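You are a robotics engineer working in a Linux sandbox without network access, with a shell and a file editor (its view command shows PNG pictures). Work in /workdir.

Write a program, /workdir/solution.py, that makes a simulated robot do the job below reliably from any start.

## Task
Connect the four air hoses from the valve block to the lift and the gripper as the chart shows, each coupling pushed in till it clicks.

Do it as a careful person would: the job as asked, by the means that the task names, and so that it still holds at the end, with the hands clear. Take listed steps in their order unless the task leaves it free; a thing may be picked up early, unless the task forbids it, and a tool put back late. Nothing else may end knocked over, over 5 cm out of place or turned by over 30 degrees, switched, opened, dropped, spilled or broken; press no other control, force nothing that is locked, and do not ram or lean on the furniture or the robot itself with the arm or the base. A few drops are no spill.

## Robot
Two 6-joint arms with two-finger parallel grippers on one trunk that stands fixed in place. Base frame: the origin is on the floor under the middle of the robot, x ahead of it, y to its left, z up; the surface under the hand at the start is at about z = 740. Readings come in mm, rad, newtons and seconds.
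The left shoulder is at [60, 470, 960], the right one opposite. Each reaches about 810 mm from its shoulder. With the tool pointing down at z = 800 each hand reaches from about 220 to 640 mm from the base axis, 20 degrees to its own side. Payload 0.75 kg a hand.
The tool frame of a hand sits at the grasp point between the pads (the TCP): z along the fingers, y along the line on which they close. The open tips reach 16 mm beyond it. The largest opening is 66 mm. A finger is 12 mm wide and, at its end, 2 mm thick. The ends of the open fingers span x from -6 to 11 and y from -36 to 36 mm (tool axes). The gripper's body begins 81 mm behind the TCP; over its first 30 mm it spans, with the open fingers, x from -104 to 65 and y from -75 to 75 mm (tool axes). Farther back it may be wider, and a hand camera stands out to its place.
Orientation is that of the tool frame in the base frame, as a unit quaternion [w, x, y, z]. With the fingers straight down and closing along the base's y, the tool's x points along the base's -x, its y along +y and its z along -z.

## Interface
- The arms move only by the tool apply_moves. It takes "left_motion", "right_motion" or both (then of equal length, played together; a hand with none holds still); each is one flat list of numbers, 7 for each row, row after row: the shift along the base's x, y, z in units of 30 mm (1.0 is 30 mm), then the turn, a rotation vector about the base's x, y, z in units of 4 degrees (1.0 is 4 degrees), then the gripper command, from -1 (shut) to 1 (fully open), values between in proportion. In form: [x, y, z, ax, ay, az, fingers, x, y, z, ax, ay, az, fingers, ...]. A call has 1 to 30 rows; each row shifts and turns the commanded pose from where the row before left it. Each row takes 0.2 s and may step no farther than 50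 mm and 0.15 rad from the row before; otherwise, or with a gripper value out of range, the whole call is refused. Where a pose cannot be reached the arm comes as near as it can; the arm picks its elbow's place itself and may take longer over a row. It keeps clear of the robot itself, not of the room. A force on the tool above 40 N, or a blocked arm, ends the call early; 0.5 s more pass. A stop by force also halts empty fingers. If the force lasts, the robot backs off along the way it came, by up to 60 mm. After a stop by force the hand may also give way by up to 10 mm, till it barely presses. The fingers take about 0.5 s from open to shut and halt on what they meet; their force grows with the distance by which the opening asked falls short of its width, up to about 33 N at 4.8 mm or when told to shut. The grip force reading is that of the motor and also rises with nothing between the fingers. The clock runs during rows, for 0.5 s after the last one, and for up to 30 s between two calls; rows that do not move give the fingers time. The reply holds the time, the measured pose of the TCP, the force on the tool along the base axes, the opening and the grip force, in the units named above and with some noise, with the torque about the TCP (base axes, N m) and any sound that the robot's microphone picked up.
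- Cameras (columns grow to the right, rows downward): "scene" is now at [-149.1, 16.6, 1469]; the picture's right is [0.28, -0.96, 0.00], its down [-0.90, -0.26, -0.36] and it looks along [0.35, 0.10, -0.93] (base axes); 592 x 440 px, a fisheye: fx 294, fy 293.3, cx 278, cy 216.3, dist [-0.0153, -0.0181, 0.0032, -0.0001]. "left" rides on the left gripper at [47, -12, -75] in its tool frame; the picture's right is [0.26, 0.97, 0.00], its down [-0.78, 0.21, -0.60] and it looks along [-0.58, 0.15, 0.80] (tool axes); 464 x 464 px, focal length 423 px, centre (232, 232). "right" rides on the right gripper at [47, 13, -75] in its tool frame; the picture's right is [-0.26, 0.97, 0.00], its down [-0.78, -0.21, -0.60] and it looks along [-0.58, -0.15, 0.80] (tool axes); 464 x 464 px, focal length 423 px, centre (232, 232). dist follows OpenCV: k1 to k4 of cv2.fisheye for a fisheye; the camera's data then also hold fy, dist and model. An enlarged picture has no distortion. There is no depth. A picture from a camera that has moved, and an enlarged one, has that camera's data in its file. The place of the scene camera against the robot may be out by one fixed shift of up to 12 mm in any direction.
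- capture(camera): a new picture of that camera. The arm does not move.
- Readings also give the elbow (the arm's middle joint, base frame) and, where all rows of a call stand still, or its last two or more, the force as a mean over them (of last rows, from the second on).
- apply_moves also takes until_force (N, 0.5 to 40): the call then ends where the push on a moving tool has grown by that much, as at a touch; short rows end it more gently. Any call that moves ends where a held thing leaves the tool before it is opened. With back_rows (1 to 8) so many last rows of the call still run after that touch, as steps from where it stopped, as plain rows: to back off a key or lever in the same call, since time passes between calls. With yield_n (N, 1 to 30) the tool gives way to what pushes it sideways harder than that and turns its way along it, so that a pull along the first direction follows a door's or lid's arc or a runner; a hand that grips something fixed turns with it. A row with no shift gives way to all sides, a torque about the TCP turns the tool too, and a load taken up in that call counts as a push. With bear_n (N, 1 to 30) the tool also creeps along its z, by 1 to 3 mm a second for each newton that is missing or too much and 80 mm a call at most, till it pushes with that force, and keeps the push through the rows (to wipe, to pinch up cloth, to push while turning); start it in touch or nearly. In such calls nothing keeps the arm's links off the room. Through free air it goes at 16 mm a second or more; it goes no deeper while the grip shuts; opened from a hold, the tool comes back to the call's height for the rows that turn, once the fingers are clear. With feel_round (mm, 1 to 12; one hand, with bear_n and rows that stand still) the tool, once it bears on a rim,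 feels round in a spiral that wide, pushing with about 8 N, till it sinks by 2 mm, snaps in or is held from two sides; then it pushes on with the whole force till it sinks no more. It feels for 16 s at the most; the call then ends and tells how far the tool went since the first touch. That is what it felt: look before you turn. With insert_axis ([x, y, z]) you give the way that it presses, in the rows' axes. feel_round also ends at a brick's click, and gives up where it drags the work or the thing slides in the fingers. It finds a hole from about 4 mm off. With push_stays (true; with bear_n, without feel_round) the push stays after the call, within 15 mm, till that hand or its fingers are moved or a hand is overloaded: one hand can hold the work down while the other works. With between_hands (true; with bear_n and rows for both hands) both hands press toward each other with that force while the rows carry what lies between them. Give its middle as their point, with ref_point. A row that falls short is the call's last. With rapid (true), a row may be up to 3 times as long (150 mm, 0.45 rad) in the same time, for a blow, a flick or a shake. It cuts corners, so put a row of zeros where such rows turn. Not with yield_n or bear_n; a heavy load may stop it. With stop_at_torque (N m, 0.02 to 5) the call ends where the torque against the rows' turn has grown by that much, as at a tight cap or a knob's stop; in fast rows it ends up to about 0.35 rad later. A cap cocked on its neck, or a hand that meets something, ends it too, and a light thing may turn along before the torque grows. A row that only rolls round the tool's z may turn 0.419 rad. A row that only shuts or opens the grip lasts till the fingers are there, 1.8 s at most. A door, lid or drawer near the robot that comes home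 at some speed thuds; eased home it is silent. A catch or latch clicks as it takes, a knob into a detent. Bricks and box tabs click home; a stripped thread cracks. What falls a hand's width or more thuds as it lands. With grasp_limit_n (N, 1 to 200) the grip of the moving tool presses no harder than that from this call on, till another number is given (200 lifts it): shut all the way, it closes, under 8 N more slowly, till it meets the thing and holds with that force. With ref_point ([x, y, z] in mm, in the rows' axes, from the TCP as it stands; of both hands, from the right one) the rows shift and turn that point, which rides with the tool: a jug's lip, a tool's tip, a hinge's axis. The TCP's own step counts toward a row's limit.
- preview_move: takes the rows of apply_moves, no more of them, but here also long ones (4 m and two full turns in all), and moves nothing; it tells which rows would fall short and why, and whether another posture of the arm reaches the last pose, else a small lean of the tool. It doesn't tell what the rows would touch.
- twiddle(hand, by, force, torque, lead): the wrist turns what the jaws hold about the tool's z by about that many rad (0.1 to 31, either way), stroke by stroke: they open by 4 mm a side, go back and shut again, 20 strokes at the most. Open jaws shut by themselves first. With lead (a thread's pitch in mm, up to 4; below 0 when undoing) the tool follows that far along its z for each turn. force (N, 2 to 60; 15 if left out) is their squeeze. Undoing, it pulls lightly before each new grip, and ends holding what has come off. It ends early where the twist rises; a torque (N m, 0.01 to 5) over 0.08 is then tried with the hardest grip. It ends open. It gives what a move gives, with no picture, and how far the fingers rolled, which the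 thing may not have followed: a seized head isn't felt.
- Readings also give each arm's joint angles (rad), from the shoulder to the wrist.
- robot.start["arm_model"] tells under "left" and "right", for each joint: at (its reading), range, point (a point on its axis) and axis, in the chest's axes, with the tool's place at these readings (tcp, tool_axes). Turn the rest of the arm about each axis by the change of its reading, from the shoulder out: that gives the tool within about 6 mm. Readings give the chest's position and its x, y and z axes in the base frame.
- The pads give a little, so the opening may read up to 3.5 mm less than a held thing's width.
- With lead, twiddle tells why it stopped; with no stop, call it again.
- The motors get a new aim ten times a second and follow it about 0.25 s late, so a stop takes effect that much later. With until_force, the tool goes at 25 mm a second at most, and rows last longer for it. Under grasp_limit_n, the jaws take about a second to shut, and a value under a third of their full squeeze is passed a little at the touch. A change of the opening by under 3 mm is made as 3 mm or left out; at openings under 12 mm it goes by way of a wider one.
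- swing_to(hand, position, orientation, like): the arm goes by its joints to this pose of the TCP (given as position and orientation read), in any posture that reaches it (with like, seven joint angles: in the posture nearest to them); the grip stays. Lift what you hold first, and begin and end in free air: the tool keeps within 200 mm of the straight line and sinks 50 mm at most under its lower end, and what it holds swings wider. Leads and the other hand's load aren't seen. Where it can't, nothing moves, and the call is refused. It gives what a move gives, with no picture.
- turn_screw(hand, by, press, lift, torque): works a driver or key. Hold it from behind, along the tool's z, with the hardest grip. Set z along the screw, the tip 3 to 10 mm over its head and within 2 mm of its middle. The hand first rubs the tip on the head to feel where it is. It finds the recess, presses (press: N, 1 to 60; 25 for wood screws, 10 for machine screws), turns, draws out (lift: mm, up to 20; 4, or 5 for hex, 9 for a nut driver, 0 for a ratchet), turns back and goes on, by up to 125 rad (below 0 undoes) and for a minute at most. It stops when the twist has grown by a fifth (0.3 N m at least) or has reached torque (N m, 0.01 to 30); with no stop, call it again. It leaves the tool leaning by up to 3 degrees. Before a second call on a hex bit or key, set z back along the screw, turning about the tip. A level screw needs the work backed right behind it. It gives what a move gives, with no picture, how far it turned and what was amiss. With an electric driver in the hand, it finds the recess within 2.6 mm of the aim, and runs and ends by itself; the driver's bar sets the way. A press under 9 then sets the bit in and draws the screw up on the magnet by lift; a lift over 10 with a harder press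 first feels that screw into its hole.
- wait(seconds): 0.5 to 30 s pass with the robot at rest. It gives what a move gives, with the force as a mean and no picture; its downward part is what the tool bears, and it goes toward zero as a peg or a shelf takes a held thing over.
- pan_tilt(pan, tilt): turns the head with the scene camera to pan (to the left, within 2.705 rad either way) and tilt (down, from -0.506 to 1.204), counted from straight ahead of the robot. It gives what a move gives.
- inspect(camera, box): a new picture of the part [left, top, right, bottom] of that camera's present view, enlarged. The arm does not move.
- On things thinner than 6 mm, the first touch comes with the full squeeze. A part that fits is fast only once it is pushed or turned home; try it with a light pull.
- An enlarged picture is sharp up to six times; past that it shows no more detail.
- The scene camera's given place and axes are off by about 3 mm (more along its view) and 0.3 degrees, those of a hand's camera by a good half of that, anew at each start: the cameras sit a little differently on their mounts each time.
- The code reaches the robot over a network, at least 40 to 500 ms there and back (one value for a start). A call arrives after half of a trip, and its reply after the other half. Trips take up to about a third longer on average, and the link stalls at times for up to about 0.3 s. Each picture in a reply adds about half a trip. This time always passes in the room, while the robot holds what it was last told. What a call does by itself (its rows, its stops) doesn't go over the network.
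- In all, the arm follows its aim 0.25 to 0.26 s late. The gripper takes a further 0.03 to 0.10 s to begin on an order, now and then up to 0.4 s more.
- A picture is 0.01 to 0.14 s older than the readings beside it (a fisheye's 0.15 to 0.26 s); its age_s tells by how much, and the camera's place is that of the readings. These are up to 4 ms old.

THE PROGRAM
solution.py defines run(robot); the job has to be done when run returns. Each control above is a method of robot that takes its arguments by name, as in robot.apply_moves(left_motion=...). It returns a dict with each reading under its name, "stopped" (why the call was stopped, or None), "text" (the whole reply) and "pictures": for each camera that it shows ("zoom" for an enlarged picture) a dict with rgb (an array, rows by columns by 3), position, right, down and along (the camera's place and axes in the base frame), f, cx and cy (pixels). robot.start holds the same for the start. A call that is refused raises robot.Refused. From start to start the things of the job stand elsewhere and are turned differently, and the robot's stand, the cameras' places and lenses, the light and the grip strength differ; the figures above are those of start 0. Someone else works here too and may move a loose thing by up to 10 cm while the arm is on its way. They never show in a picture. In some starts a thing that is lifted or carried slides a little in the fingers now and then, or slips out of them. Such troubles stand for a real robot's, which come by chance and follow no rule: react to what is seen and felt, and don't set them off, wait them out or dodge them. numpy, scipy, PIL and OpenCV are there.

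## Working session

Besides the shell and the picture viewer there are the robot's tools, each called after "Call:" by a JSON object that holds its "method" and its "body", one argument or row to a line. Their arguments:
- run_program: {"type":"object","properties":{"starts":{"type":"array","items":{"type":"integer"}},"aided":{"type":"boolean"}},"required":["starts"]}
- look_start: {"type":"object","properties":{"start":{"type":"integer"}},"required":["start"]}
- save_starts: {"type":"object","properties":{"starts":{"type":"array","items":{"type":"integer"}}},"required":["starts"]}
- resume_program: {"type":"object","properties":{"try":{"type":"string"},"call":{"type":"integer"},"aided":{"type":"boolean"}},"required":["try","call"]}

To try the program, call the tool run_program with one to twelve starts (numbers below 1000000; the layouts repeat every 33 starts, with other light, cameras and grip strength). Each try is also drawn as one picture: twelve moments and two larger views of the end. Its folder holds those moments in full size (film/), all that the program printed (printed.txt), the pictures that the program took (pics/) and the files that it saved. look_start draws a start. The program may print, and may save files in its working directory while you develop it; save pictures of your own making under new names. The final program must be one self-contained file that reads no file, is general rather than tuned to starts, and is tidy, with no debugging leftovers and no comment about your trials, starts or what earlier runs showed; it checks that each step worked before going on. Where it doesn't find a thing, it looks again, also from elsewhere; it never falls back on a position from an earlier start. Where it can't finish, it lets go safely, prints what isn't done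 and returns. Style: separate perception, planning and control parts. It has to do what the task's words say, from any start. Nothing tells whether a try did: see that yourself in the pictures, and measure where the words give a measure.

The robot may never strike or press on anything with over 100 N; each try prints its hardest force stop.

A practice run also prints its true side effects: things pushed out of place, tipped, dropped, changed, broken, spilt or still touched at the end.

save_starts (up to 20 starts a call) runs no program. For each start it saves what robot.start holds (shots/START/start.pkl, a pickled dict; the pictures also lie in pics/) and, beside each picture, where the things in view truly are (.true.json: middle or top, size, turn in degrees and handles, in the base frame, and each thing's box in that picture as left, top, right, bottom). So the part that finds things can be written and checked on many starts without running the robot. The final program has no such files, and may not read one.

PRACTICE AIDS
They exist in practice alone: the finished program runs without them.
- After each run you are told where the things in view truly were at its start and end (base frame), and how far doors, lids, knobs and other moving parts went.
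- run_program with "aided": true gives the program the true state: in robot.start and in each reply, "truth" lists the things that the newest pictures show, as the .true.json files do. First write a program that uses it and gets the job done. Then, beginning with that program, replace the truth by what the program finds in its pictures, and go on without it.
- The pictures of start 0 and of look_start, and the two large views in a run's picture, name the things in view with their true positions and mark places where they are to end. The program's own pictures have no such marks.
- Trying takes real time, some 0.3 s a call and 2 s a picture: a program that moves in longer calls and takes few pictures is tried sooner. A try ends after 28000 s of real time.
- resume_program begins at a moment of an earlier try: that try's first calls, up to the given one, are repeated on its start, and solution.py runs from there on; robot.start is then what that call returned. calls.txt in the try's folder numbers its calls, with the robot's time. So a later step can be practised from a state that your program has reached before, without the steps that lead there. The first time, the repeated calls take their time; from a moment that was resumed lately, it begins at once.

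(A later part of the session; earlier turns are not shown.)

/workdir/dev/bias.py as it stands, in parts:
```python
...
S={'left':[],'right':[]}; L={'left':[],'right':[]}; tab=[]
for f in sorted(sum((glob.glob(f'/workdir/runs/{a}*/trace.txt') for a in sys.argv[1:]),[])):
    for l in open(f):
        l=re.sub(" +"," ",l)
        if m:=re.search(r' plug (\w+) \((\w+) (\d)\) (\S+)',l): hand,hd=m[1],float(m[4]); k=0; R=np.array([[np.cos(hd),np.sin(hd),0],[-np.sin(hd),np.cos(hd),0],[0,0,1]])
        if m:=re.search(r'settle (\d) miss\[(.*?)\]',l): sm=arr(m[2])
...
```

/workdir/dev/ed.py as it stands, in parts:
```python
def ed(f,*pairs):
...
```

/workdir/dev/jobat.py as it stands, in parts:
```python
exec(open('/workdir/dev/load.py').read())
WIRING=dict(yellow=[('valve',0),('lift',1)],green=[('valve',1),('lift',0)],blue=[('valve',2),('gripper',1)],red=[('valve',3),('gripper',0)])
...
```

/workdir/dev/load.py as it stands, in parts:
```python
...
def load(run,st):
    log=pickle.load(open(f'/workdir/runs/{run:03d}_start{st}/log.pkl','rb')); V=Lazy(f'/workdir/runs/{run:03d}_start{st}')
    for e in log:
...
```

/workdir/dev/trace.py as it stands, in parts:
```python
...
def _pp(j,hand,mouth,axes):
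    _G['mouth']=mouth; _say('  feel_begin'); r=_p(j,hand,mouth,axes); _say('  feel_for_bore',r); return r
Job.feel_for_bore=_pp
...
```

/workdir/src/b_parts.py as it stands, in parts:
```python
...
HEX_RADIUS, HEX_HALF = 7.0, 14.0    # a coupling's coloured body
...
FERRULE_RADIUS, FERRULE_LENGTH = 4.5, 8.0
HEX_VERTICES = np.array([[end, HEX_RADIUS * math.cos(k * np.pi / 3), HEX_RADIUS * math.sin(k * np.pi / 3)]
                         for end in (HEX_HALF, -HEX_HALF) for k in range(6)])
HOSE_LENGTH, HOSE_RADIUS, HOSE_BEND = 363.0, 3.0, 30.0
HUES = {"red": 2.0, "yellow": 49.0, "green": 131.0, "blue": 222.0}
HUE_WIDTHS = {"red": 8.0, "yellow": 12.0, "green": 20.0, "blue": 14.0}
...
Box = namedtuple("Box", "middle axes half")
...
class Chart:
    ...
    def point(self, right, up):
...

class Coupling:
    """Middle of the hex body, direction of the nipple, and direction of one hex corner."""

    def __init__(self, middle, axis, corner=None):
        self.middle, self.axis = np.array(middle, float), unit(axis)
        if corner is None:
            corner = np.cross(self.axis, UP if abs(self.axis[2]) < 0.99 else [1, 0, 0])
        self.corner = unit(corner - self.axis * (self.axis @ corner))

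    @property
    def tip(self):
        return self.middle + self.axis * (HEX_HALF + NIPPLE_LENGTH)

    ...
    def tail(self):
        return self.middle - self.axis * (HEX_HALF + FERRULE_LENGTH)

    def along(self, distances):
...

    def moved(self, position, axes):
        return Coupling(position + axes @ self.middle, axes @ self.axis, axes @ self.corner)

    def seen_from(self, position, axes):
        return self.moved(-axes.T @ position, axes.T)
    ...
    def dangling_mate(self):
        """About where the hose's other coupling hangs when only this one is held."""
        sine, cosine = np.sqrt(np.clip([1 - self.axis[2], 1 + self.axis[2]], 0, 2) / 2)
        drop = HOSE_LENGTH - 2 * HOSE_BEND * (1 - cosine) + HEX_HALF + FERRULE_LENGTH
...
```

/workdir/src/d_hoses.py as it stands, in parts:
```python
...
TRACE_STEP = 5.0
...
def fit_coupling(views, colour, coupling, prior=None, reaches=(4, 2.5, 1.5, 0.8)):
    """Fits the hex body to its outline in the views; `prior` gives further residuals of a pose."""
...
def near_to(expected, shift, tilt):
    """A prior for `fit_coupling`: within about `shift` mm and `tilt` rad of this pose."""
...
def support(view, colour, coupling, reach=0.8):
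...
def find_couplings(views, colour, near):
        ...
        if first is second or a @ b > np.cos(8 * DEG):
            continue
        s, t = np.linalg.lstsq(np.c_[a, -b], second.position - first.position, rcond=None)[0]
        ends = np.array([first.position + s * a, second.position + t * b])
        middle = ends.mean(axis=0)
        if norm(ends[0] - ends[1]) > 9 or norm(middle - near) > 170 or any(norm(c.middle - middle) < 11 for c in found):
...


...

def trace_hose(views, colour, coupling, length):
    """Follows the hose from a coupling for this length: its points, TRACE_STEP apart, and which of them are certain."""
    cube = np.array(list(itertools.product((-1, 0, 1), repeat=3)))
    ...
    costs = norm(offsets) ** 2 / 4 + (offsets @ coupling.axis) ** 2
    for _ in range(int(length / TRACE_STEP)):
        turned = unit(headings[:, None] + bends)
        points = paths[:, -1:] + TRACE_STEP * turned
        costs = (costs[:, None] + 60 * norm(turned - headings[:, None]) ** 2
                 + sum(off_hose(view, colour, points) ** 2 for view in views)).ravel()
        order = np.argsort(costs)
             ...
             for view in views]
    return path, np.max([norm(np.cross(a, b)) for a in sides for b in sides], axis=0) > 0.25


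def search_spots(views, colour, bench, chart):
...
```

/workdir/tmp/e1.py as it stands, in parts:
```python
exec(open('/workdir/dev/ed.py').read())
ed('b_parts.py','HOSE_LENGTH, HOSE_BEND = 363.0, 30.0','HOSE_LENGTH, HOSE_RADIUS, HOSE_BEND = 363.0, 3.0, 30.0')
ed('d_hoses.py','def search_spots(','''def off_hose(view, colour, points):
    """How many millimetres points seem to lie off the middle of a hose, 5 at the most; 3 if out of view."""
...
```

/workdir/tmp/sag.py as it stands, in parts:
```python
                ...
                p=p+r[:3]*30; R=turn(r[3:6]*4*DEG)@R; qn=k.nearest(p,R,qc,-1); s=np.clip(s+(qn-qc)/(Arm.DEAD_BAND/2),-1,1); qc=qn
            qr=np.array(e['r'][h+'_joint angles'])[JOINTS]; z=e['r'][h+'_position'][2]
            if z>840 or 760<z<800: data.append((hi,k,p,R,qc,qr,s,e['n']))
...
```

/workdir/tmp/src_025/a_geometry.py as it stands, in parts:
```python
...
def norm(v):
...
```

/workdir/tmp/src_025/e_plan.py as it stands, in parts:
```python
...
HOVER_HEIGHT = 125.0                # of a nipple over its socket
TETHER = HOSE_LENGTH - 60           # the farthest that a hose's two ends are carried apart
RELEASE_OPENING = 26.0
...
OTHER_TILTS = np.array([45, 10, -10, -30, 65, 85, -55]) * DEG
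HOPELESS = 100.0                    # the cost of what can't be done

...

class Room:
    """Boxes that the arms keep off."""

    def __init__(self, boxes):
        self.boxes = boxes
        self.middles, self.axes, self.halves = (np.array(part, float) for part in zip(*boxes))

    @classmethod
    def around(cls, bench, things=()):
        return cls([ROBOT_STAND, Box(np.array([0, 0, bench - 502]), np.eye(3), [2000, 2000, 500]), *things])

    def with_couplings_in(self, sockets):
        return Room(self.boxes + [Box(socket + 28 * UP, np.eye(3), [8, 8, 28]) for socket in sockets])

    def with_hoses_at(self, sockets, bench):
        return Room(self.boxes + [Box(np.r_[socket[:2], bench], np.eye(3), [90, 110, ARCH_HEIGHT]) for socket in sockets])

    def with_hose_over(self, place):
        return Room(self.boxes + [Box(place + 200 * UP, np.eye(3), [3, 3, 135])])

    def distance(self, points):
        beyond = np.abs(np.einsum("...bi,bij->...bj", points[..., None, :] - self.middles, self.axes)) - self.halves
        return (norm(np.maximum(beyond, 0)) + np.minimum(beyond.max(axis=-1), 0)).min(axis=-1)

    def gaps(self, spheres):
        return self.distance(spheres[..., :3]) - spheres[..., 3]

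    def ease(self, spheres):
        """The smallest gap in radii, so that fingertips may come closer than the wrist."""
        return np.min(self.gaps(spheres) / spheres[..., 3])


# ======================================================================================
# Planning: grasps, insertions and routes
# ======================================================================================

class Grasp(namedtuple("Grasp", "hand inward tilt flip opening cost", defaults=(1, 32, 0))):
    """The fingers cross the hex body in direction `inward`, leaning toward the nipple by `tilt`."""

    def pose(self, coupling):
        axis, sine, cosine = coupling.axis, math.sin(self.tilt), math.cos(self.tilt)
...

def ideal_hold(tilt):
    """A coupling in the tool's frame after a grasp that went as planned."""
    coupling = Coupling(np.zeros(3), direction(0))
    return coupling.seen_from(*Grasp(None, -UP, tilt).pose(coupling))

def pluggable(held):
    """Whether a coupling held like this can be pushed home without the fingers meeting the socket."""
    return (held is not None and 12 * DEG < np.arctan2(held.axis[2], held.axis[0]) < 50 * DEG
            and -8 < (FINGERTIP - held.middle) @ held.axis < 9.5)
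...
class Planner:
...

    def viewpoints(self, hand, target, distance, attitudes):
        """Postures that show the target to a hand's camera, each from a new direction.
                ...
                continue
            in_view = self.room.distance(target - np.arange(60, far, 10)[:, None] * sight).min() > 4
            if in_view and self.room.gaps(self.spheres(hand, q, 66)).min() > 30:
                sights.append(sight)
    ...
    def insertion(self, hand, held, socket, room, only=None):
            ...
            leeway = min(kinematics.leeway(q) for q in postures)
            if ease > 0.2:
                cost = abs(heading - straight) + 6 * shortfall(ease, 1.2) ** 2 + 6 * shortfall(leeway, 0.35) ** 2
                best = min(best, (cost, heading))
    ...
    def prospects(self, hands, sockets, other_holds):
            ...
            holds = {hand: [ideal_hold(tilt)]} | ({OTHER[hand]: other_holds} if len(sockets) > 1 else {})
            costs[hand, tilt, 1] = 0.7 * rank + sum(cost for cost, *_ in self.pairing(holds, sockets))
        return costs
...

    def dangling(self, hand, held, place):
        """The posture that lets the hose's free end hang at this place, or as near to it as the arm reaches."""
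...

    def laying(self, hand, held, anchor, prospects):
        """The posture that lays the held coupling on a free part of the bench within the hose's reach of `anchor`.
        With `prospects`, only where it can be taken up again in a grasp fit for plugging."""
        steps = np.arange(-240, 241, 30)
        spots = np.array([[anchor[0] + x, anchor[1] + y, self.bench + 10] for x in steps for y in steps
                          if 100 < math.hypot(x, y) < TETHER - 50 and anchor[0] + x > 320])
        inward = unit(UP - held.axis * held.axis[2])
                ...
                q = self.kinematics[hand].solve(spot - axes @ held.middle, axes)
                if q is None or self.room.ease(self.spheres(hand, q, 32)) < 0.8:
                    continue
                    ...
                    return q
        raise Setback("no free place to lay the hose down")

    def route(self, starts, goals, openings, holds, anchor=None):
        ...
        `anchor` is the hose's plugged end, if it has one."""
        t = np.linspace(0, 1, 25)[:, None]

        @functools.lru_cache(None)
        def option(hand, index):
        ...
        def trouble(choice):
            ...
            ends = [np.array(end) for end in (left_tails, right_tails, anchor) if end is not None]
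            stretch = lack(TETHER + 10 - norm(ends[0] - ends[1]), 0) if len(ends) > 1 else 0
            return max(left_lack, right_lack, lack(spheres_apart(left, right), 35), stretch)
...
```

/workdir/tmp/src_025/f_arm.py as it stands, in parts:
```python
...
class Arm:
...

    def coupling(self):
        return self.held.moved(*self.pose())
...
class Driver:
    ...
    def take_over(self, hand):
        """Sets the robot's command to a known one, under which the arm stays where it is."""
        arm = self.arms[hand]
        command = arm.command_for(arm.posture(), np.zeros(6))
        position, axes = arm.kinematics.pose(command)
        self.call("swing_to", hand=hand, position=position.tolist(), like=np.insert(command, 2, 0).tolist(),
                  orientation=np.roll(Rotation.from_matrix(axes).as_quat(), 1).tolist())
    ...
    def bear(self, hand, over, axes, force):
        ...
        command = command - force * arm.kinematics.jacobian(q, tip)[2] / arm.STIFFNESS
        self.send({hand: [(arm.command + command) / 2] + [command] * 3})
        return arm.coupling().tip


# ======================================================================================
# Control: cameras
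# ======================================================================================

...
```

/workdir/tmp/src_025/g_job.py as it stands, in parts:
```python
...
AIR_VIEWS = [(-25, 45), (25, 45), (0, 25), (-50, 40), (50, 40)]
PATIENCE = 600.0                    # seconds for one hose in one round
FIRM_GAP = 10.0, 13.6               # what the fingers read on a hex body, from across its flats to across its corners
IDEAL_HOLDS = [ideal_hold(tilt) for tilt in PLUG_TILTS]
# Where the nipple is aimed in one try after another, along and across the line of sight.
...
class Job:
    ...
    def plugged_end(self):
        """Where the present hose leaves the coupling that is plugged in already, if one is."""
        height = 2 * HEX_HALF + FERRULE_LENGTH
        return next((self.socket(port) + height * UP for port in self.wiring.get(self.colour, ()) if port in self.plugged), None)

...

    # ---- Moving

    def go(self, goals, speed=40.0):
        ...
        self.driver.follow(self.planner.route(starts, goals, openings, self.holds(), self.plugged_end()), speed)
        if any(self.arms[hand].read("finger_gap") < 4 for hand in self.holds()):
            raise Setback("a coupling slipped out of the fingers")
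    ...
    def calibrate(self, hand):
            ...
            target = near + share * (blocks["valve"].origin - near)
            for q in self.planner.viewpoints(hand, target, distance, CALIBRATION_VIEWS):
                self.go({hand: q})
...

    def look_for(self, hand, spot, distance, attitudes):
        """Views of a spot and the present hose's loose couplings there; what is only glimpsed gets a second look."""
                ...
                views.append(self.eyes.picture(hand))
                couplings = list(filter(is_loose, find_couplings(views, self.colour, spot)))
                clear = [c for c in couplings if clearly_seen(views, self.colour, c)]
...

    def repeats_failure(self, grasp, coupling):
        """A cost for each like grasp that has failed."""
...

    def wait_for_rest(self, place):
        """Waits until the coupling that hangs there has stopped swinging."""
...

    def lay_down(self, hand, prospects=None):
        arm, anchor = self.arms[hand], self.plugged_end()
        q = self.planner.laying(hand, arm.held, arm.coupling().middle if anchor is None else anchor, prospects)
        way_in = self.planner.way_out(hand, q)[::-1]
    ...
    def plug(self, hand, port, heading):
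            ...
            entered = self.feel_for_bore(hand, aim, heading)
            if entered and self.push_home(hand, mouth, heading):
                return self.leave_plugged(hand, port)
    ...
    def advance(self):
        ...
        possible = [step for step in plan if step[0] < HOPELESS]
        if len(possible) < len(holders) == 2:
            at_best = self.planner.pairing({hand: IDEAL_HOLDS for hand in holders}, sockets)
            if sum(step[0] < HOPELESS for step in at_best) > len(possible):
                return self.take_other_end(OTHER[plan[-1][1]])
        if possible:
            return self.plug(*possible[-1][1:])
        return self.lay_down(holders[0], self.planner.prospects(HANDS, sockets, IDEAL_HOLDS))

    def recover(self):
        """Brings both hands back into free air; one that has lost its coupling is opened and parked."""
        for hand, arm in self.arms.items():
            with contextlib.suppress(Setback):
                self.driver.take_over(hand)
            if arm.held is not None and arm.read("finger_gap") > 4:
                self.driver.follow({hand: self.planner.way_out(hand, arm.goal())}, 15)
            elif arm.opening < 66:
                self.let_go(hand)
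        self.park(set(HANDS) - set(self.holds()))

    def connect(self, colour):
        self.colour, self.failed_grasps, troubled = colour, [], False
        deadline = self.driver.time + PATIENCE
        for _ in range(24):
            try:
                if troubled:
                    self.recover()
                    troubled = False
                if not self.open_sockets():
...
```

View /workdir/tmp/a.png

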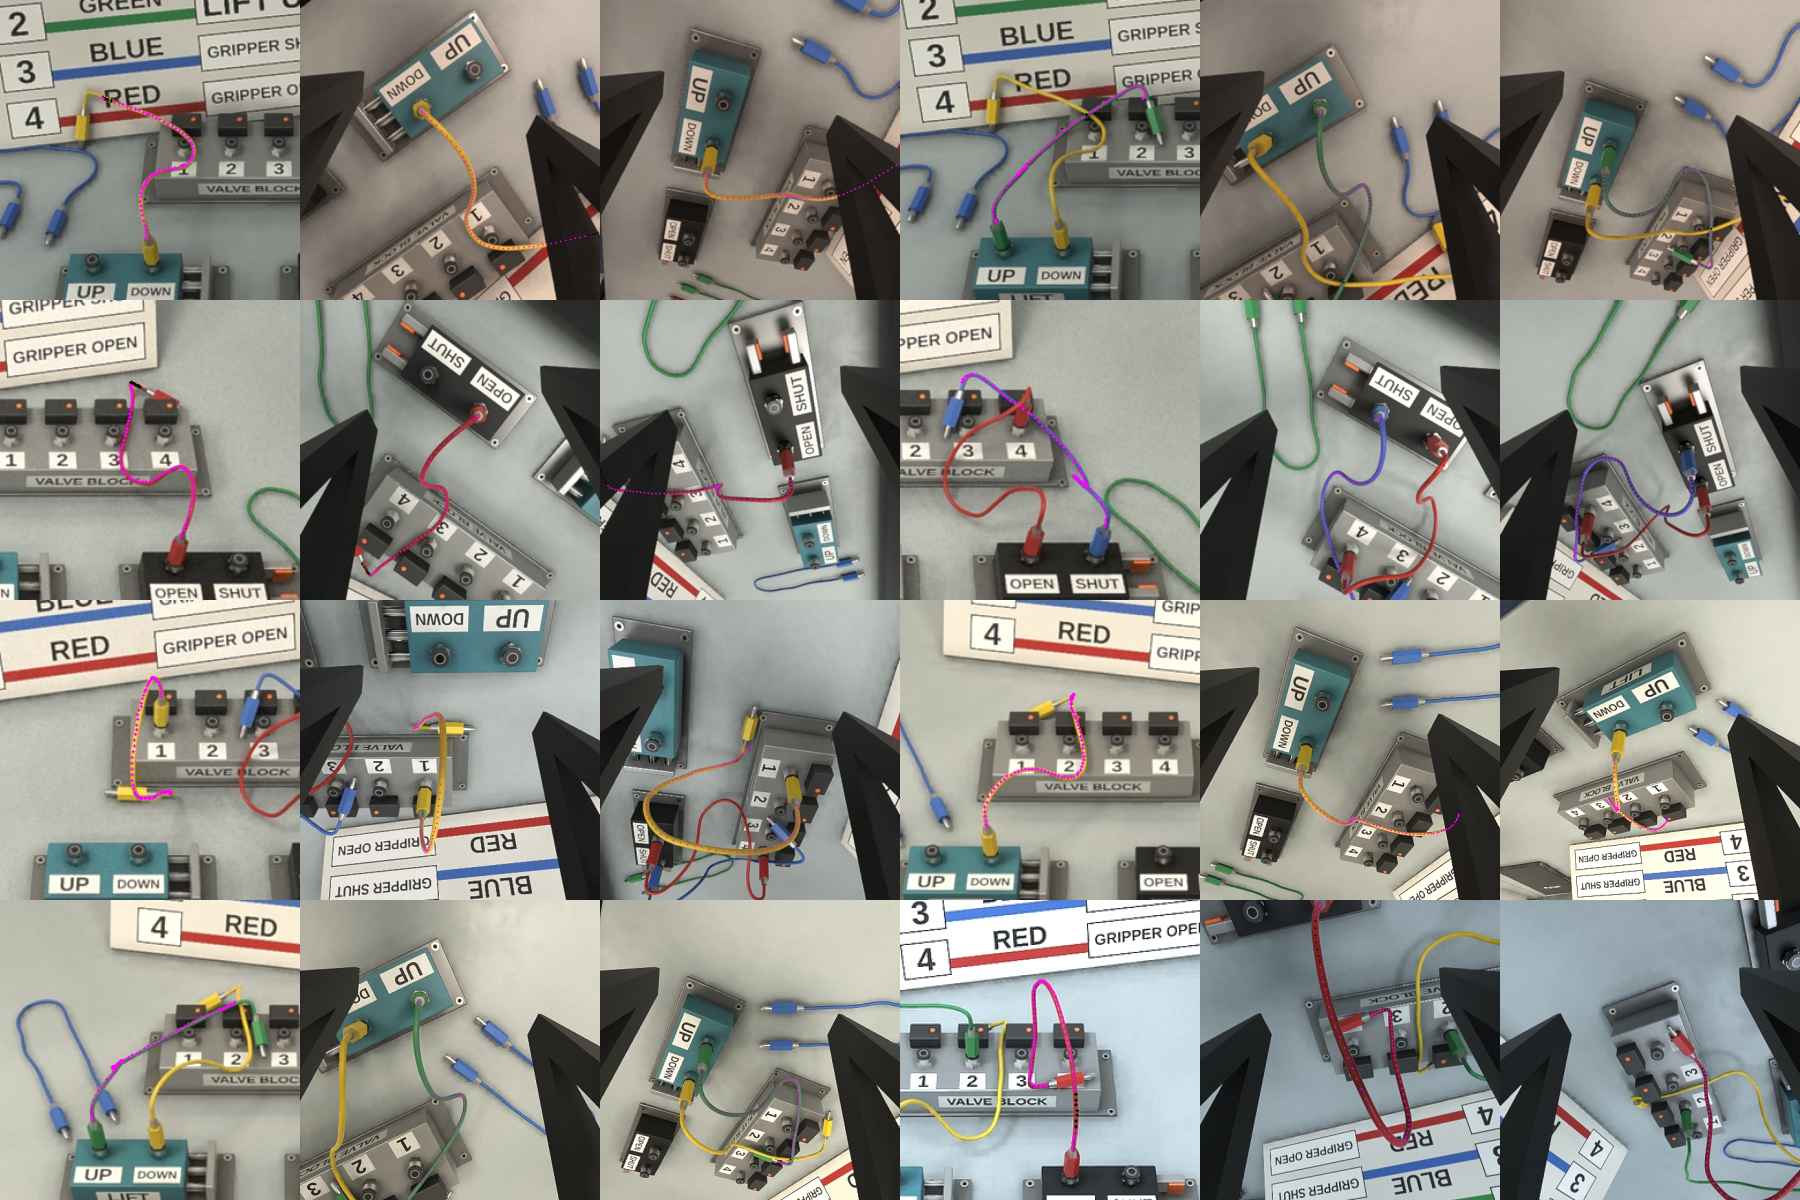

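```bash
cd /workdir && grep -h "INJECT" -A3 runs/025_start108/trace.txt | grep "grip" | head -3; cat > tmp/t.py <<'EOF'
exec(open('/workdir/dev/load.py').read())
rows=[]
for d in sorted(glob.glob('/workdir/runs/02[345]_start*')):
    log=pickle.load(open(d+'/log.pkl','rb')); byn={e['n']:e for e in log}; cur=None
    for l in open(d+'/trace.txt'):
        l=re.sub(' +',' ',l).strip()
        if m:=re.search(r' plug (\w+) \((\w+) (\d)\)',l): cur=dict(d=d[-11:],h=m[1],p=m[2]+m[3],n=0,b=0,ok=False,q=None); rows.append(cur)
        if 'feel_begin' in l:
            cur['n']+=1; cur['q']=np.array(byn[int(l.split()[0])]['r'][cur['h']+'_joint angles'])[JOINTS]
        if ' bear ' in l: cur['b']+=1
        if 'push_home' in l and l.endswith('True'): cur['ok']=True
rows=[r for r in rows if r['q'] is not None]
for lo,hi in ((-1,0),(0,.3),(.3,.5),(.5,.7),(.7,.85),(.85,1),(1,1.3)):
    R=[r for r in rows if lo<=r['q'][1]<hi]
    if R: print(lo,hi,len(R),'ok',sum(r['ok'] for r in R),'tries',np.mean([r['n'] for r in R]).round(2),'bears',np.mean([r['b'] for r in R]).round(1))
for r in rows:
    if r['q'][1]>.95 or not r['ok']: print(r['d'],r['h'],r['p'],r['n'],r['b'],r['ok'],r['q'][[1,2,4]])
EOF
python3 tmp/t.py
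```

```text
 101  226.0 p35    grip  right 20 -> 19.40 miss[-0.1 -2.   0.2]
 103  229.1 p35    grip  right 0 -> 0.00 miss[ 0.1 -1.8  0.9]
 208  446.9 p72    grip  left 20 -> 19.40 miss[ 0.  -1.4 -0.5]
0.3 0.5 36 ok 36 tries 1.72 bears 13.3
0.5 0.7 27 ok 27 tries 1.89 bears 12.9
0.7 0.85 36 ok 36 tries 1.89 bears 13.9
0.85 1 27 ok 27 tries 1.81 bears 15.0
1 1.3 12 ok 6 tries 1.75 bears 21.8
024_start16 left gripper0 2 31 True [1.01 0.91 0.48]
024_start16 left valve2 1 12 True [1.06 0.93 0.33]
024_start23 left valve2 1 8 True [1.09 0.9  0.21]
024_start25 right valve1 1 11 True [0.95 1.15 0.44]
024_start28 left valve2 1 19 True [0.96 1.16 0.29]
024_start32 left gripper0 3 42 False [1.12 0.79 0.31]
024_start32 left gripper0 1 19 False [1.12 0.76 0.31]
024_start32 left gripper0 1 22 False [1.13 0.75 0.35]
024_start32 left gripper0 2 35 False [1.15 0.67 0.44]
25_start104 left valve2 2 12 True [0.99 1.12 0.34]
25_start108 left gripper0 1 9 True [1.03 0.93 0.36]
25_start108 left valve2 4 27 True [1.15 0.78 0.24]
025_start32 left gripper0 1 9 False [1.13 0.76 0.34]
025_start32 left gripper0 1 21 False [1.14 0.73 0.38]
025_start32 left gripper0 3 26 True [1.12 0.76 0.31]
```

```bash
cd /workdir && cat > tmp/e2.py <<'EOF'
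exec(open('/workdir/dev/ed.py').read())
ed('b_parts.py',
('class Coupling:','    @property\n    def tip'),
'''class Coupling:
    """Middle of the hex body, direction of the nipple, and direction of one hex corner.

    With a `lead` it stands for a piece of hose, gripped in the coupling's stead, that far behind it."""

    def __init__(self, middle, axis, corner=None, lead=0.0):
        self.middle, self.axis, self.lead = np.array(middle, float), unit(axis), lead
        if corner is None:
            corner = np.cross(self.axis, UP if abs(self.axis[2]) < 0.99 else [1, 0, 0])
        self.corner = unit(corner - self.axis * (self.axis @ corner))

''',
'''        return self.middle - self.axis * (HEX_HALF + FERRULE_LENGTH)
''','''        return self.middle - self.axis * TAIL_LENGTH

    @property
    def rest(self):
        """The length of hose behind the tail."""
        return HOSE_LENGTH - (self.lead + TAIL_LENGTH if self.lead else 0)
''',
'axes @ self.axis, axes @ self.corner)\n\n    def seen_from','axes @ self.axis, axes @ self.corner, self.lead)\n\n    def seen_from',
'HEX_VERTICES = ','TAIL_LENGTH = HEX_HALF + FERRULE_LENGTH\nHEX_VERTICES = ')
s=open('/workdir/src/b_parts.py').read()
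s=s[:s.index('        sine, cosine = np.sqrt(np.clip([1 - self.axis[2]')]+'''        return hanging_from(self.tail, -self.axis, self.rest)

    def on_offer(self):
        """About where a second hand can take over: at the coupling if the hose is held, else at the hose."""
        if self.lead:
            return hanging_from(self.middle, self.axis, self.lead)
        return Coupling(self.tail - HANDY_LEAD * self.axis, self.axis, lead=HANDY_LEAD)


def hanging_from(point, outward, length):
    """About where a coupling hangs on so much hose, which leaves a point in this direction."""
    first = np.arccos(np.clip(-outward[2], -1, 1)) / 2
    last = 2 * np.arctan(np.tan(first / 2) * np.exp(-length / HOSE_BEND))
    ahead = unit(level(outward))
    axis = np.sin(2 * last) * ahead - np.cos(2 * last) * UP
    drop = length - 2 * HOSE_BEND * (np.cos(last) - np.cos(first))
    return Coupling(point + 1.2 * HOSE_BEND * (np.sin(first) - np.sin(last)) * ahead - drop * UP + TAIL_LENGTH * axis, axis)
'''
s=s.replace('HUES = {"red": 2.0','HANDY_LEAD, LONGEST_LEAD = 35.0, 125.0      # how far behind a coupling its hose is gripped\nHUES = {"red": 2.0')
open('/workdir/src/b_parts.py','w').write(s)

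ed('d_hoses.py',
'''def trace_hose(views, colour, coupling, length):
    """Follows the hose from a coupling for this length: its points, TRACE_STEP apart, and which of them are certain."""''',
'''def trace_hose(views, colour, coupling, bench):
    """Follows the hose from a coupling to its other end. Returns evenly spaced points, NaN where it isn't clearly seen."""''',
'for _ in range(int(length / TRACE_STEP)):','for _ in range(round(HOSE_LENGTH / TRACE_STEP)):',
'points = paths[:, -1:] + TRACE_STEP * turned','points = paths[:, -1:] + 1.03 * TRACE_STEP * turned     # the search zigzags a little',
'60 * norm(turned - headings[:, None]) ** 2\n','60 * norm(turned - headings[:, None]) ** 2 + np.maximum(bench - points[..., 2], 0) ** 2\n',
'''    return path, np.max([norm(np.cross(a, b)) for a in sides for b in sides], axis=0) > 0.25
''','''    pinned = np.max([norm(np.cross(a, b)) for a in sides for b in sides], axis=0) > 0.25
    return np.where(pinned[:, None], path, np.nan)


def hose_pieces(course):
    """The pieces of a traced hose by which the coupling at the start of its course can be carried."""
    return [Coupling(course[i], course[i - 2] - course[i + 2], lead=i * TRACE_STEP)
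            for i in range(round(HANDY_LEAD / TRACE_STEP), round(LONGEST_LEAD / TRACE_STEP) + 1, 3)
            if np.isfinite(course[i - 2:i + 3]).all()]
''')

ed('e_plan.py',
'TETHER = HOSE_LENGTH - 60           # the farthest that a hose\'s two ends are carried apart','SLACK = 50.0                        # left in a hose whose two ends are carried apart',
'HOPELESS = 100.0 ','HOSE_TILTS = np.array([0, 25, -25]) * DEG\nHOPELESS = 100.0 ',
('class Room:','    def gaps(self'),
'''class Room:
    """Boxes and spheres that the arms keep off."""

    def __init__(self, boxes, spheres=np.zeros((0, 4))):
        self.boxes, self.spheres = boxes, spheres
        self.middles, self.axes, self.halves = (np.array(part, float) for part in zip(*boxes))

    @classmethod
    def around(cls, bench, things=()):
        return cls([Box(np.array([0, 0, bench - 502]), np.eye(3), [2000, 2000, 500]), ROBOT_STAND, *things])

    def with_boxes(self, boxes):
        return Room([*self.boxes, *boxes], self.spheres)

    def with_spheres(self, spheres):
        return Room(self.boxes, np.vstack([self.spheres, spheres]))

    def with_couplings_in(self, sockets):
        return self.with_boxes(Box(socket + 28 * UP, np.eye(3), [8, 8, 28]) for socket in sockets)

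    def with_hoses_at(self, sockets, bench):
        return self.with_boxes(Box(np.r_[socket[:2], bench], np.eye(3), [90, 110, ARCH_HEIGHT]) for socket in sockets)

    def with_hose_over(self, place):
        return self.with_boxes([Box(place + 200 * UP, np.eye(3), [3, 3, 135])])

    def for_taking(self, coupling, course):
        """With the rest of the hose in it, and with the bench under the coupling even if that is seen too low."""
        bench, *others = self.boxes
        underside = coupling.middle[2] - (HOSE_RADIUS if coupling.lead else HEX_RADIUS) - 1
        bench = bench._replace(middle=min(bench.middle[2], underside - bench.half[2]) * UP)
        hose = course[norm(course - coupling.middle) > 45]
        return Room([bench, *others], self.spheres).with_spheres(np.c_[hose, np.zeros(len(hose))])

    def distance(self, points):
        beyond = np.abs(np.einsum("...bi,bij->...bj", points[..., None, :] - self.middles, self.axes)) - self.halves
        to_boxes = norm(np.maximum(beyond, 0)) + np.minimum(beyond.max(axis=-1), 0)
        to_spheres = norm(points[..., None, :] - self.spheres[:, :3]) - self.spheres[:, 3]
        return np.concatenate([to_boxes, to_spheres], axis=-1).min(axis=-1)

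''',
('class Grasp(','def ideal_hold'),
'''class Grasp(namedtuple("Grasp", "hand coupling inward tilt flip opening depth cost", defaults=(1, 32, 6, 0))):
    """The fingers cross a coupling in direction `inward`, to `depth` beyond its axis, leaning toward the nipple by `tilt`."""

    def pose(self):
        axis, sine, cosine = self.coupling.axis, math.sin(self.tilt), math.cos(self.tilt)
        inward = unit(self.inward - axis * (axis @ self.inward))
        z, x = cosine * inward + sine * axis, self.flip * (cosine * axis - sine * inward)
        axes = np.array([x, np.cross(z, x), z]).T
        return self.coupling.along(1 + 4 * sine) + (self.depth - 5.5 * abs(sine)) * inward - axes @ FINGERTIP, axes

    def approach(self):
        return unit(self.inward + self.pose()[1][:, 2])

    def swept(self):
        """Points beside the coupling over which the fingers pass as they shut."""
        _, closing, ahead = self.pose()[1].T
        middles = [*self.coupling.along([-6, 1, 8]), *(self.coupling.middle - back * ahead for back in (12, 24))]
        return np.array([middle + side * y * closing
                         for middle in middles for y in np.arange(9, self.opening / 2 + 4, 2) for side in (1, -1)])


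''',
'Grasp(None, -UP, tilt).pose(coupling)','Grasp(None, coupling, -UP, tilt).pose()',
'return (held is not None and 12 * DEG <','return (held is not None and not held.lead and 12 * DEG <',
'def viewpoints(self, hand, target, distance, attitudes):','def viewpoints(self, hand, target, distance, attitudes, room):',
'in_view = self.room.distance(','in_view = room.distance(',
'if in_view and self.room.gaps(','if in_view and room.gaps(',
'''                continue
            spheres = np.array([self.spheres(hand, q, RELEASE_OPENING) for q in postures])
            # The command for a push lies well below the hand, and the robot refuses one inside its stand.
''','''                continue
            spheres = np.array([self.spheres(hand, q, RELEASE_OPENING) for q in postures])
            # The command for a push lies well below the hand; it has to be off the robot's stand and within reach.
''',
'            if ease > 0.2:\n                cost = abs(heading','            if ease > 0.2 and (only is not None or kinematics.high[1] - postures[0][1] > 0.11):\n                cost = abs(heading',
('            costs[hand, tilt, 1] = 0.7','    def dangling('),
'''            steps = self.pairing(holds, sockets)
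            costs[hand, tilt, 1] = 0.7 * rank + sum(cost if whose == hand else min(cost, 15) for cost, whose, *_ in steps)
        return costs

    def grasp(self, coupling, prospects, room, penalty):
        """The cheapest grasp on a coupling or a piece of hose, or None."""
        best = None
        downward = np.cross(coupling.axis, Coupling(coupling.middle, coupling.axis).corner)
        for (hand, tilt, flip), prospect in sorted(prospects.items(), key=lambda item: item[1]):
            if best and best.cost <= prospect:
                break
            for roll, opening in itertools.product(np.arange(0, 360, 15) * DEG, (32, 22)):
                for depth, extra in ((10, 0), (6, 3), (3, 8)) if coupling.lead else ((6, 0),):
                    grasp = Grasp(hand, coupling, turn(roll * coupling.axis) @ downward, tilt, flip, opening, depth)
                    cost = prospect + extra + (opening < 30) * 2 + self.awkwardness(grasp, room)
                    if cost < (best.cost if best else np.inf):
                        grasp = grasp._replace(cost=cost + penalty(grasp))
                        best = cheapest([best, grasp])
        return best

    def awkwardness(self, grasp, room):
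        """A cost for how tight a grasp is, in the room and in the arm's reach."""
        kinematics, (position, axes) = self.kinematics[grasp.hand], grasp.pose()
        q = kinematics.solve(position, axes, 0.1)
        before = None if q is None else kinematics.shifted(q, -45 * grasp.approach(), 0.05)
        if before is None:
            return np.inf
        ease = room.ease(np.array([self.spheres(grasp.hand, posture, grasp.opening) for posture in (q, before)]))
        if ease < 0.3:
            return np.inf
        leeway = min(kinematics.leeway(q), kinematics.leeway(before))
        return 6 * shortfall(ease, 1.0) ** 2 + 5 * shortfall(leeway, 0.35) ** 2 + norm(position - kinematics.shoulder) / 200 + q[4] / 2

    def hose_grasp(self, course, hand_costs, room, penalty, anchor=None):
        """The cheapest grasp on a traced hose, near its free end, or None."""
        grasps = []
        for piece in hose_pieces(course):
            lifted = np.r_[piece.middle[:2], self.bench + TRAVEL_HEIGHT]
            if anchor is None or norm(lifted - anchor) < piece.rest:
                prospects = {(hand, tilt, flip): cost + piece.lead / 15 + 2 * abs(tilt) - 2 * flip
                             for hand, cost in hand_costs.items() for tilt in HOSE_TILTS for flip in (1, -1)}
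                grasps.append(self.grasp(piece, prospects, room.for_taking(piece, course), penalty))
        return cheapest(grasps)

    def offers(self, hand, held, anchor):
        """Postures in which a hand holds out its end of a hose, plugged in at `anchor`, to the other hand."""
        kinematics, other = self.kinematics[hand], self.kinematics[OTHER[hand]]
        options = []
        for x, y, z in itertools.product(range(290, 451, 40), range(-240, 241, 40), (215, 185, 155, 130)):
            place = np.array([x, y, self.bench + z])
            taking = other.solve(place + 25 * UP, tool_axes(heading_of(place - other.shoulder), 55 * DEG), 0.3)
            if taking is None or norm(place - anchor) > held.rest:
                continue
            for swing, lean, roll in itertools.product((0, -30), (55, 30, 5), (0, 90, -90, 150, -150)):
                axes = tool_axes(heading_of(place - kinematics.shoulder) + SIDE[hand] * swing * DEG, lean * DEG) @ turn_z(roll * DEG)
                position = place - held.moved(np.zeros(3), axes).on_offer().middle
                there = held.moved(position, axes)
                slack = held.rest - norm(there.tail - anchor)
                q = kinematics.solve(position, axes) if slack > SLACK - 15 and there.axis[2] < 0.2 else None
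                if q is None or self.room.gaps(self.spheres(hand, q, RELEASE_OPENING, held)).min() < 25:
                    continue
                # A slack hose, and one that runs toward the other hand, gets in that hand's way.
                toward = unit(level(anchor - place)) @ unit(level(other.shoulder - place))
                options.append((abs(slack - SLACK - 10) / 40 + 4 * max(toward, 0) + 3 * there.axis[2] + abs(roll) / 150
                                + norm(place - [330, 0, self.bench + 260]) / 60, place, q))
        tried = []
        for _, place, q in sorted(options, key=lambda option: option[0]):
            if all(norm(place - earlier) > 70 for earlier in tried):
                tried.append(place)
                yield q

''',
'def ideal_hold','''def cheapest(grasps):
    return min(filter(None, grasps), key=lambda grasp: grasp.cost, default=None)


def ideal_hold''',
('    def laying(','        steps = np.arange(-240'),
'''    def laying(self, hand, held, anchor):
        """The posture that lays the held coupling on a free part of the bench within the hose's reach of `anchor`."""
''',
'< TETHER - 50 and','< held.rest - 2 * SLACK and',
('                if q is None or self.room.ease(self.spheres(hand, q, 32)) < 0.8:','        raise Setback("no free place'),
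'''                if q is not None and self.room.ease(self.spheres(hand, q, 32)) > 0.8:
                    return q
''',
'stretch = lack(TETHER + 10 - norm(ends[0] - ends[1]), 0)','stretch = lack(tether - norm(ends[0] - ends[1]), 0)',
'''        t = np.linspace(0, 1, 25)[:, None]
''','''        t = np.linspace(0, 1, 25)[:, None]
        tether = HOSE_LENGTH - SLACK - sum(HOSE_LENGTH - held.rest for held in holds.values())
''')

ed('f_arm.py',
'''        self.send({hand: [(arm.command + command) / 2] + [command] * 3})
        return''','''        try:
            self.send({hand: [(arm.command + command) / 2] + [command] * 3})
        except Setback:
            self.take_over(hand)
            if arm.is_empty():
                raise
        return''',
'''    def coupling(self):''','''    def is_empty(self):
        return self.read("finger_gap") < 1.5

    def coupling(self):''')

ed('g_job.py',
'PATIENCE = 600.0 ','PATIENCE = 900.0 ',
'IDEAL_HOLDS = ','HOSE_GAP = 1.5, 7.5\nIDEAL_HOLDS = ',
'''        height = 2 * HEX_HALF + FERRULE_LENGTH
''','''        height = HEX_HALF + TAIL_LENGTH
''',
'''    # ---- Moving
''','''    def room_for(self, hand):
        """The room with the other arm in it."""
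        other = self.arms[OTHER[hand]]
        return self.planner.room.with_spheres(self.planner.spheres(other.hand, other.goal(), max(other.opening, 12)))

    # ---- Moving
''',
'if any(self.arms[hand].read("finger_gap") < 4 for hand in self.holds()):','if any(self.arms[hand].is_empty() for hand in self.holds()):',
'distance, CALIBRATION_VIEWS):','distance, CALIBRATION_VIEWS, self.planner.room):',
('    def look_for(','                couplings = list(filter'),
'''    def look_at(self, hand, spot, distance, attitudes, most):
        """Takes a hand's camera round a spot, view by view."""
        self.arms[hand].opening = 66
        for q in itertools.islice(self.planner.viewpoints(hand, spot, distance, attitudes, self.room_for(hand)), most):
            self.go({hand: q})
            yield self.eyes.picture(hand)

    def look_for(self, hand, spot, distance, attitudes):
        """Views of a spot and the present hose's loose couplings there; what is only glimpsed gets a second look."""
        def is_loose(c):
            return (min(c.tip[2], c.tail[2]) > self.calibration.bench - 5
                    and all(norm(c.middle - HEX_HALF * UP - self.socket(port)) > 12 for port in self.plugged))

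        views, couplings = [], []
        for most in (4, 3):
            for view in self.look_at(hand, spot, distance, attitudes, most):
                views.append(view)
''',
('    def repeats_failure(','    def wait_for_rest('),
'''    def look_on_bench(self, spot):
        hand = "left" if spot[1] > 0 else "right"
        self.park([OTHER[hand]])
        return self.look_for(hand, spot, 240, BENCH_VIEWS)

    def penalty(self, views=()):
        """A cost for each like grasp that has failed, and for hoses that the views show between the fingers."""
        def cost(grasp):
            position, axes = grasp.pose()
            repeats = sum(norm(position - p) < 20 and norm(turn_vector(axes @ a.T)) < 25 * DEG for p, a in self.failed_grasps)
            return 5 * repeats + (clutter(views, grasp.swept()) if views else 0)
        return cost

    def grasp_on(self, coupling, views, prospects, room, penalty, hose_cost):
        """The best grasp on a coupling's body; or on the hose behind it, if that is cheaper at `hose_cost`."""
        course = trace_hose(views, self.colour, coupling, self.calibration.bench - 4)
        grasp = self.planner.grasp(coupling, prospects, room.for_taking(coupling, course), penalty)
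        if grasp and grasp.cost < hose_cost:
            return grasp
        hand_costs = {hand: hose_cost for hand, *_ in prospects}
        return cheapest([grasp, self.planner.hose_grasp(course, hand_costs, room, penalty, self.plugged_end())])

    def pick_up(self):
        """Takes a loose end of the present hose from where it lies."""
        self.park(HANDS)
        found = find_chart(self.eyes.close_up("scene", self.chart.point(0, 120), 720), self.calibration.bench)
        self.chart = found[0] if found else self.chart
        self.update_room()
        overviews = [self.eyes.close_up("scene", np.array([400, y, self.calibration.bench]), 620) for y in (0, 360, -360)]
        prospects = self.planner.prospects(HANDS, self.open_sockets(), IDEAL_HOLDS)
        grasp, views = (None, []) if self.plugged_end() is None else self.follow_hose(overviews[0], prospects)
        if grasp is None:
            grasp, views = self.search_bench(overviews, prospects)
        self.park([OTHER[grasp.hand]])
        self.take(grasp, views)

    def search_bench(self, overviews, prospects):
        """Looks for the hose's couplings, spot by spot; returns a grasp and the views behind it."""
        options = []
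        for rank, spot in enumerate(search_spots(overviews, self.colour, self.calibration.bench, self.chart)):
            views, couplings = self.look_on_bench(spot)
            for coupling in couplings:
                grasp = self.grasp_on(coupling, views, prospects, self.planner.room, self.penalty(views), 2.2 * HOPELESS)
                if grasp is not None:
                    options.append((grasp, views))
            seen_enough = rank + len(couplings) >= len(self.open_sockets())
            if any(seen_enough or grasp.cost < min(prospects.values()) + 20 for grasp, _ in options):
                break
        if not options:
            raise Setback("no coupling lies within reach")
        return min(options, key=lambda option: option[0].cost)

    def follow_hose(self, overview, prospects):
        """Follows the hose from its plugged end to its loose one; returns a grasp there, or None, and the last views."""
        anchor, room, seen = self.plugged_end(), self.planner.room, [overview]
        spot = np.mean([anchor, *self.open_sockets().values()], axis=0)
        for _ in range(3):
            views, couplings = self.look_on_bench(spot)
            seen += views
            course = trace_hose(seen, self.colour, Coupling(anchor - TAIL_LENGTH * UP, -UP), self.calibration.bench)[::-1]
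            end = next((point for point in course if np.isfinite(point).all()), spot)
            if couplings or norm(end - spot) < 50:
                break
            spot = end
        # Whichever hand takes the hose passes it on, best to a hand that can plug it in.
        hand_costs = {hand: 30 + min(prospects[OTHER[hand], PLUG_TILTS[0], 1], 20) for hand in HANDS}
        grasps = [self.planner.grasp(c, prospects, room.for_taking(c, course), self.penalty(views)) for c in couplings]
        return cheapest([*grasps, self.planner.hose_grasp(course, hand_costs, room, self.penalty(views), anchor)]), views

    def take(self, grasp, views):
        """Closes in on a coupling or its hose, grips it and lifts it; a hand that held the same end lets go."""
        hand, arm, approach, coupling = grasp.hand, self.arms[grasp.hand], grasp.approach(), grasp.coupling

        def short_of_it(distance):
            position, axes = grasp._replace(coupling=coupling).pose()
            return self.posture_for(hand, position - distance * approach, axes)

        self.failed_grasps.append(grasp.pose())
        way_in = self.planner.way_out(hand, short_of_it(28), -17 * approach)[::-1]
        arm.opening = grasp.opening
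        self.go({hand: way_in[0]})
        self.driver.follow({hand: way_in}, 20)
        if not coupling.lead:
            close = self.eyes.close_up(hand, coupling.middle, 70)
            coupling = fit_coupling([view for view in views if view.camera == hand] + [close], self.colour, coupling,
                                    near_to(coupling, 3.0, 0.1), (8, 5, 3, 1.5, 0.8))
            if support(close, self.colour, coupling, 1.5) < 0.5:
                raise Setback("the coupling isn't where it was")
        self.driver.settle(hand, short_of_it(10 + grasp.depth), approach, FINGERTIP, 1.5)
        self.driver.creep(hand, short_of_it(0), 7)
        self.driver.ease_off(hand)
        expected = coupling.seen_from(*arm.pose())
        least, most = HOSE_GAP if coupling.lead else FIRM_GAP
        if not least < self.driver.grip(hand, 0) < most:
            raise Setback("the fingers didn't close on what they were after")
        self.failed_grasps.pop()
        arm.held, arm.firm = expected, not coupling.lead
        if len(self.holds()) > len(self.open_sockets()):
            self.let_go(OTHER[hand], back=100)
            self.park([OTHER[hand]])
        self.driver.follow({hand: self.planner.way_out(hand, arm.goal())}, 20)

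    def take_other_end(self, holder):
        """Holds the hose up so that its other end hangs free, and takes that end with the other hand."""
        arm, taker, bench = self.arms[holder], OTHER[holder], self.calibration.bench
        shown = self.planner.dangling(holder, arm.held, np.array([330, 70 * SIDE[holder], bench + 215]))
        hanging = arm.held.moved(*arm.kinematics.pose(shown)).dangling_mate()
        prospects = self.planner.prospects([taker], self.open_sockets(), [arm.held] if pluggable(arm.held) else IDEAL_HOLDS)
        if self.arms[taker].held is None:
            x, y, _ = arm.coupling().dangling_mate().middle
            self.go({holder: self.planner.dangling(holder, arm.held, np.array([max(x, 280), y, bench + 200]))}, 30)
            self.go({holder: shown}, 20)
        else:
            heading = heading_of(hanging.middle - self.arms[taker].kinematics.shoulder)
            place = hanging.middle + (25 + self.arms[taker].held.lead) * UP
            self.go({holder: shown, taker: self.posture_for(taker, place, tool_axes(heading, 35 * DEG))}, 25)
            self.let_go(taker)
        for roll in (0, 1.6, -1.6):
            if roll:
                # The hose is stiff enough to stay standing in an arch; tipped sideways it falls over.
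                self.park([taker])
                for q in (self.planner.rolled(holder, shown, roll), shown):
                    self.driver.follow({holder: [q]}, 25)
            self.wait_for_rest(hanging.middle)
            views, couplings = self.look_for(taker, hanging.middle, 200, AIR_VIEWS)
            for coupling in couplings:
                room = self.room_for(taker).with_hose_over(coupling.middle)
                if grasp := self.grasp_on(coupling, views, prospects, room, self.penalty(), HOPELESS / 2):
                    return self.take(grasp, views)
        self.park([taker])
        self.lay_down(holder)
        raise Setback("the hose's free end didn't hang where it could be taken")

    def hand_over(self, holder):
        """Passes the hose's loose end to the other hand: by the coupling if that hand can plug it in, else by the hose."""
        arm, taker = self.arms[holder], OTHER[holder]
        prospects = self.planner.prospects([taker], self.open_sockets(), IDEAL_HOLDS)
        for q in itertools.islice(self.planner.offers(holder, arm.held, self.plugged_end()), 3):
            self.park([taker])
            self.go({holder: q}, 20)
            self.driver.call("wait", seconds=6)
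            offered, room = arm.coupling().on_offer(), self.room_for(taker)
            if offered.lead:
                views = list(self.look_at(taker, offered.middle, 220, AIR_VIEWS, 3))
                course = trace_hose(views, self.colour, arm.coupling(), self.calibration.bench)
                grasp = self.planner.hose_grasp(course, {taker: 0}, room, self.penalty(views))
            else:
                views, couplings = self.look_for(taker, offered.middle, 200, AIR_VIEWS)
                grasp = cheapest(self.grasp_on(c, views, prospects, room, self.penalty(views), HOPELESS / 2) for c in couplings)
            if grasp:
                return self.take(grasp, views)
        self.park([taker])
        self.lay_down(holder)
        raise Setback("the hose's loose end couldn't be passed from hand to hand")

''',
'''        arm = self.arms[hand]
        seen = fit_held(''','''        arm = self.arms[hand]
        if arm.held.lead:
            return None
        seen = fit_held(''',
'def lay_down(self, hand, prospects=None):','def lay_down(self, hand):',
'if anchor is None else anchor, prospects)','if anchor is None else anchor)',
('        if len(possible) < len(holders) == 2:','    def connect('),
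'''        if len(possible) < len(holders) == 2:
            # A hand takes its end anew: by the coupling if it can plug it in, else by the hose, for passing it on.
            for cost, hand, *_ in self.planner.pairing({hand: IDEAL_HOLDS for hand in holders}, sockets):
                if all(step[1] != hand for step in possible) and (cost < HOPELESS or not self.arms[hand].held.lead):
                    return self.take_other_end(OTHER[hand])
        if possible:
            return self.plug(*possible[-1][1:])
        if len(holders) == 2:
            raise Setback("neither hand reaches the sockets")
        return self.hand_over(holders[0])

    def recover(self):
        """Brings both hands back into free air; one whose coupling is lost or caught fast is opened and parked."""
        for hand, arm in self.arms.items():
            with contextlib.suppress(Setback):
                self.driver.take_over(hand)
            if arm.held is not None and not arm.is_empty():
                try:
                    self.driver.follow({hand: self.planner.way_out(hand, arm.goal())}, 15)
                except Setback:
                    arm.held = None
                    raise
            elif arm.opening < 66:
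                self.let_go(hand)
        self.park(set(HANDS) - set(self.holds()))

''')
EOF
python3 tmp/e2.py && ./mk.sh && grep -n "TETHER" src/*
```

```text
(no output)
```

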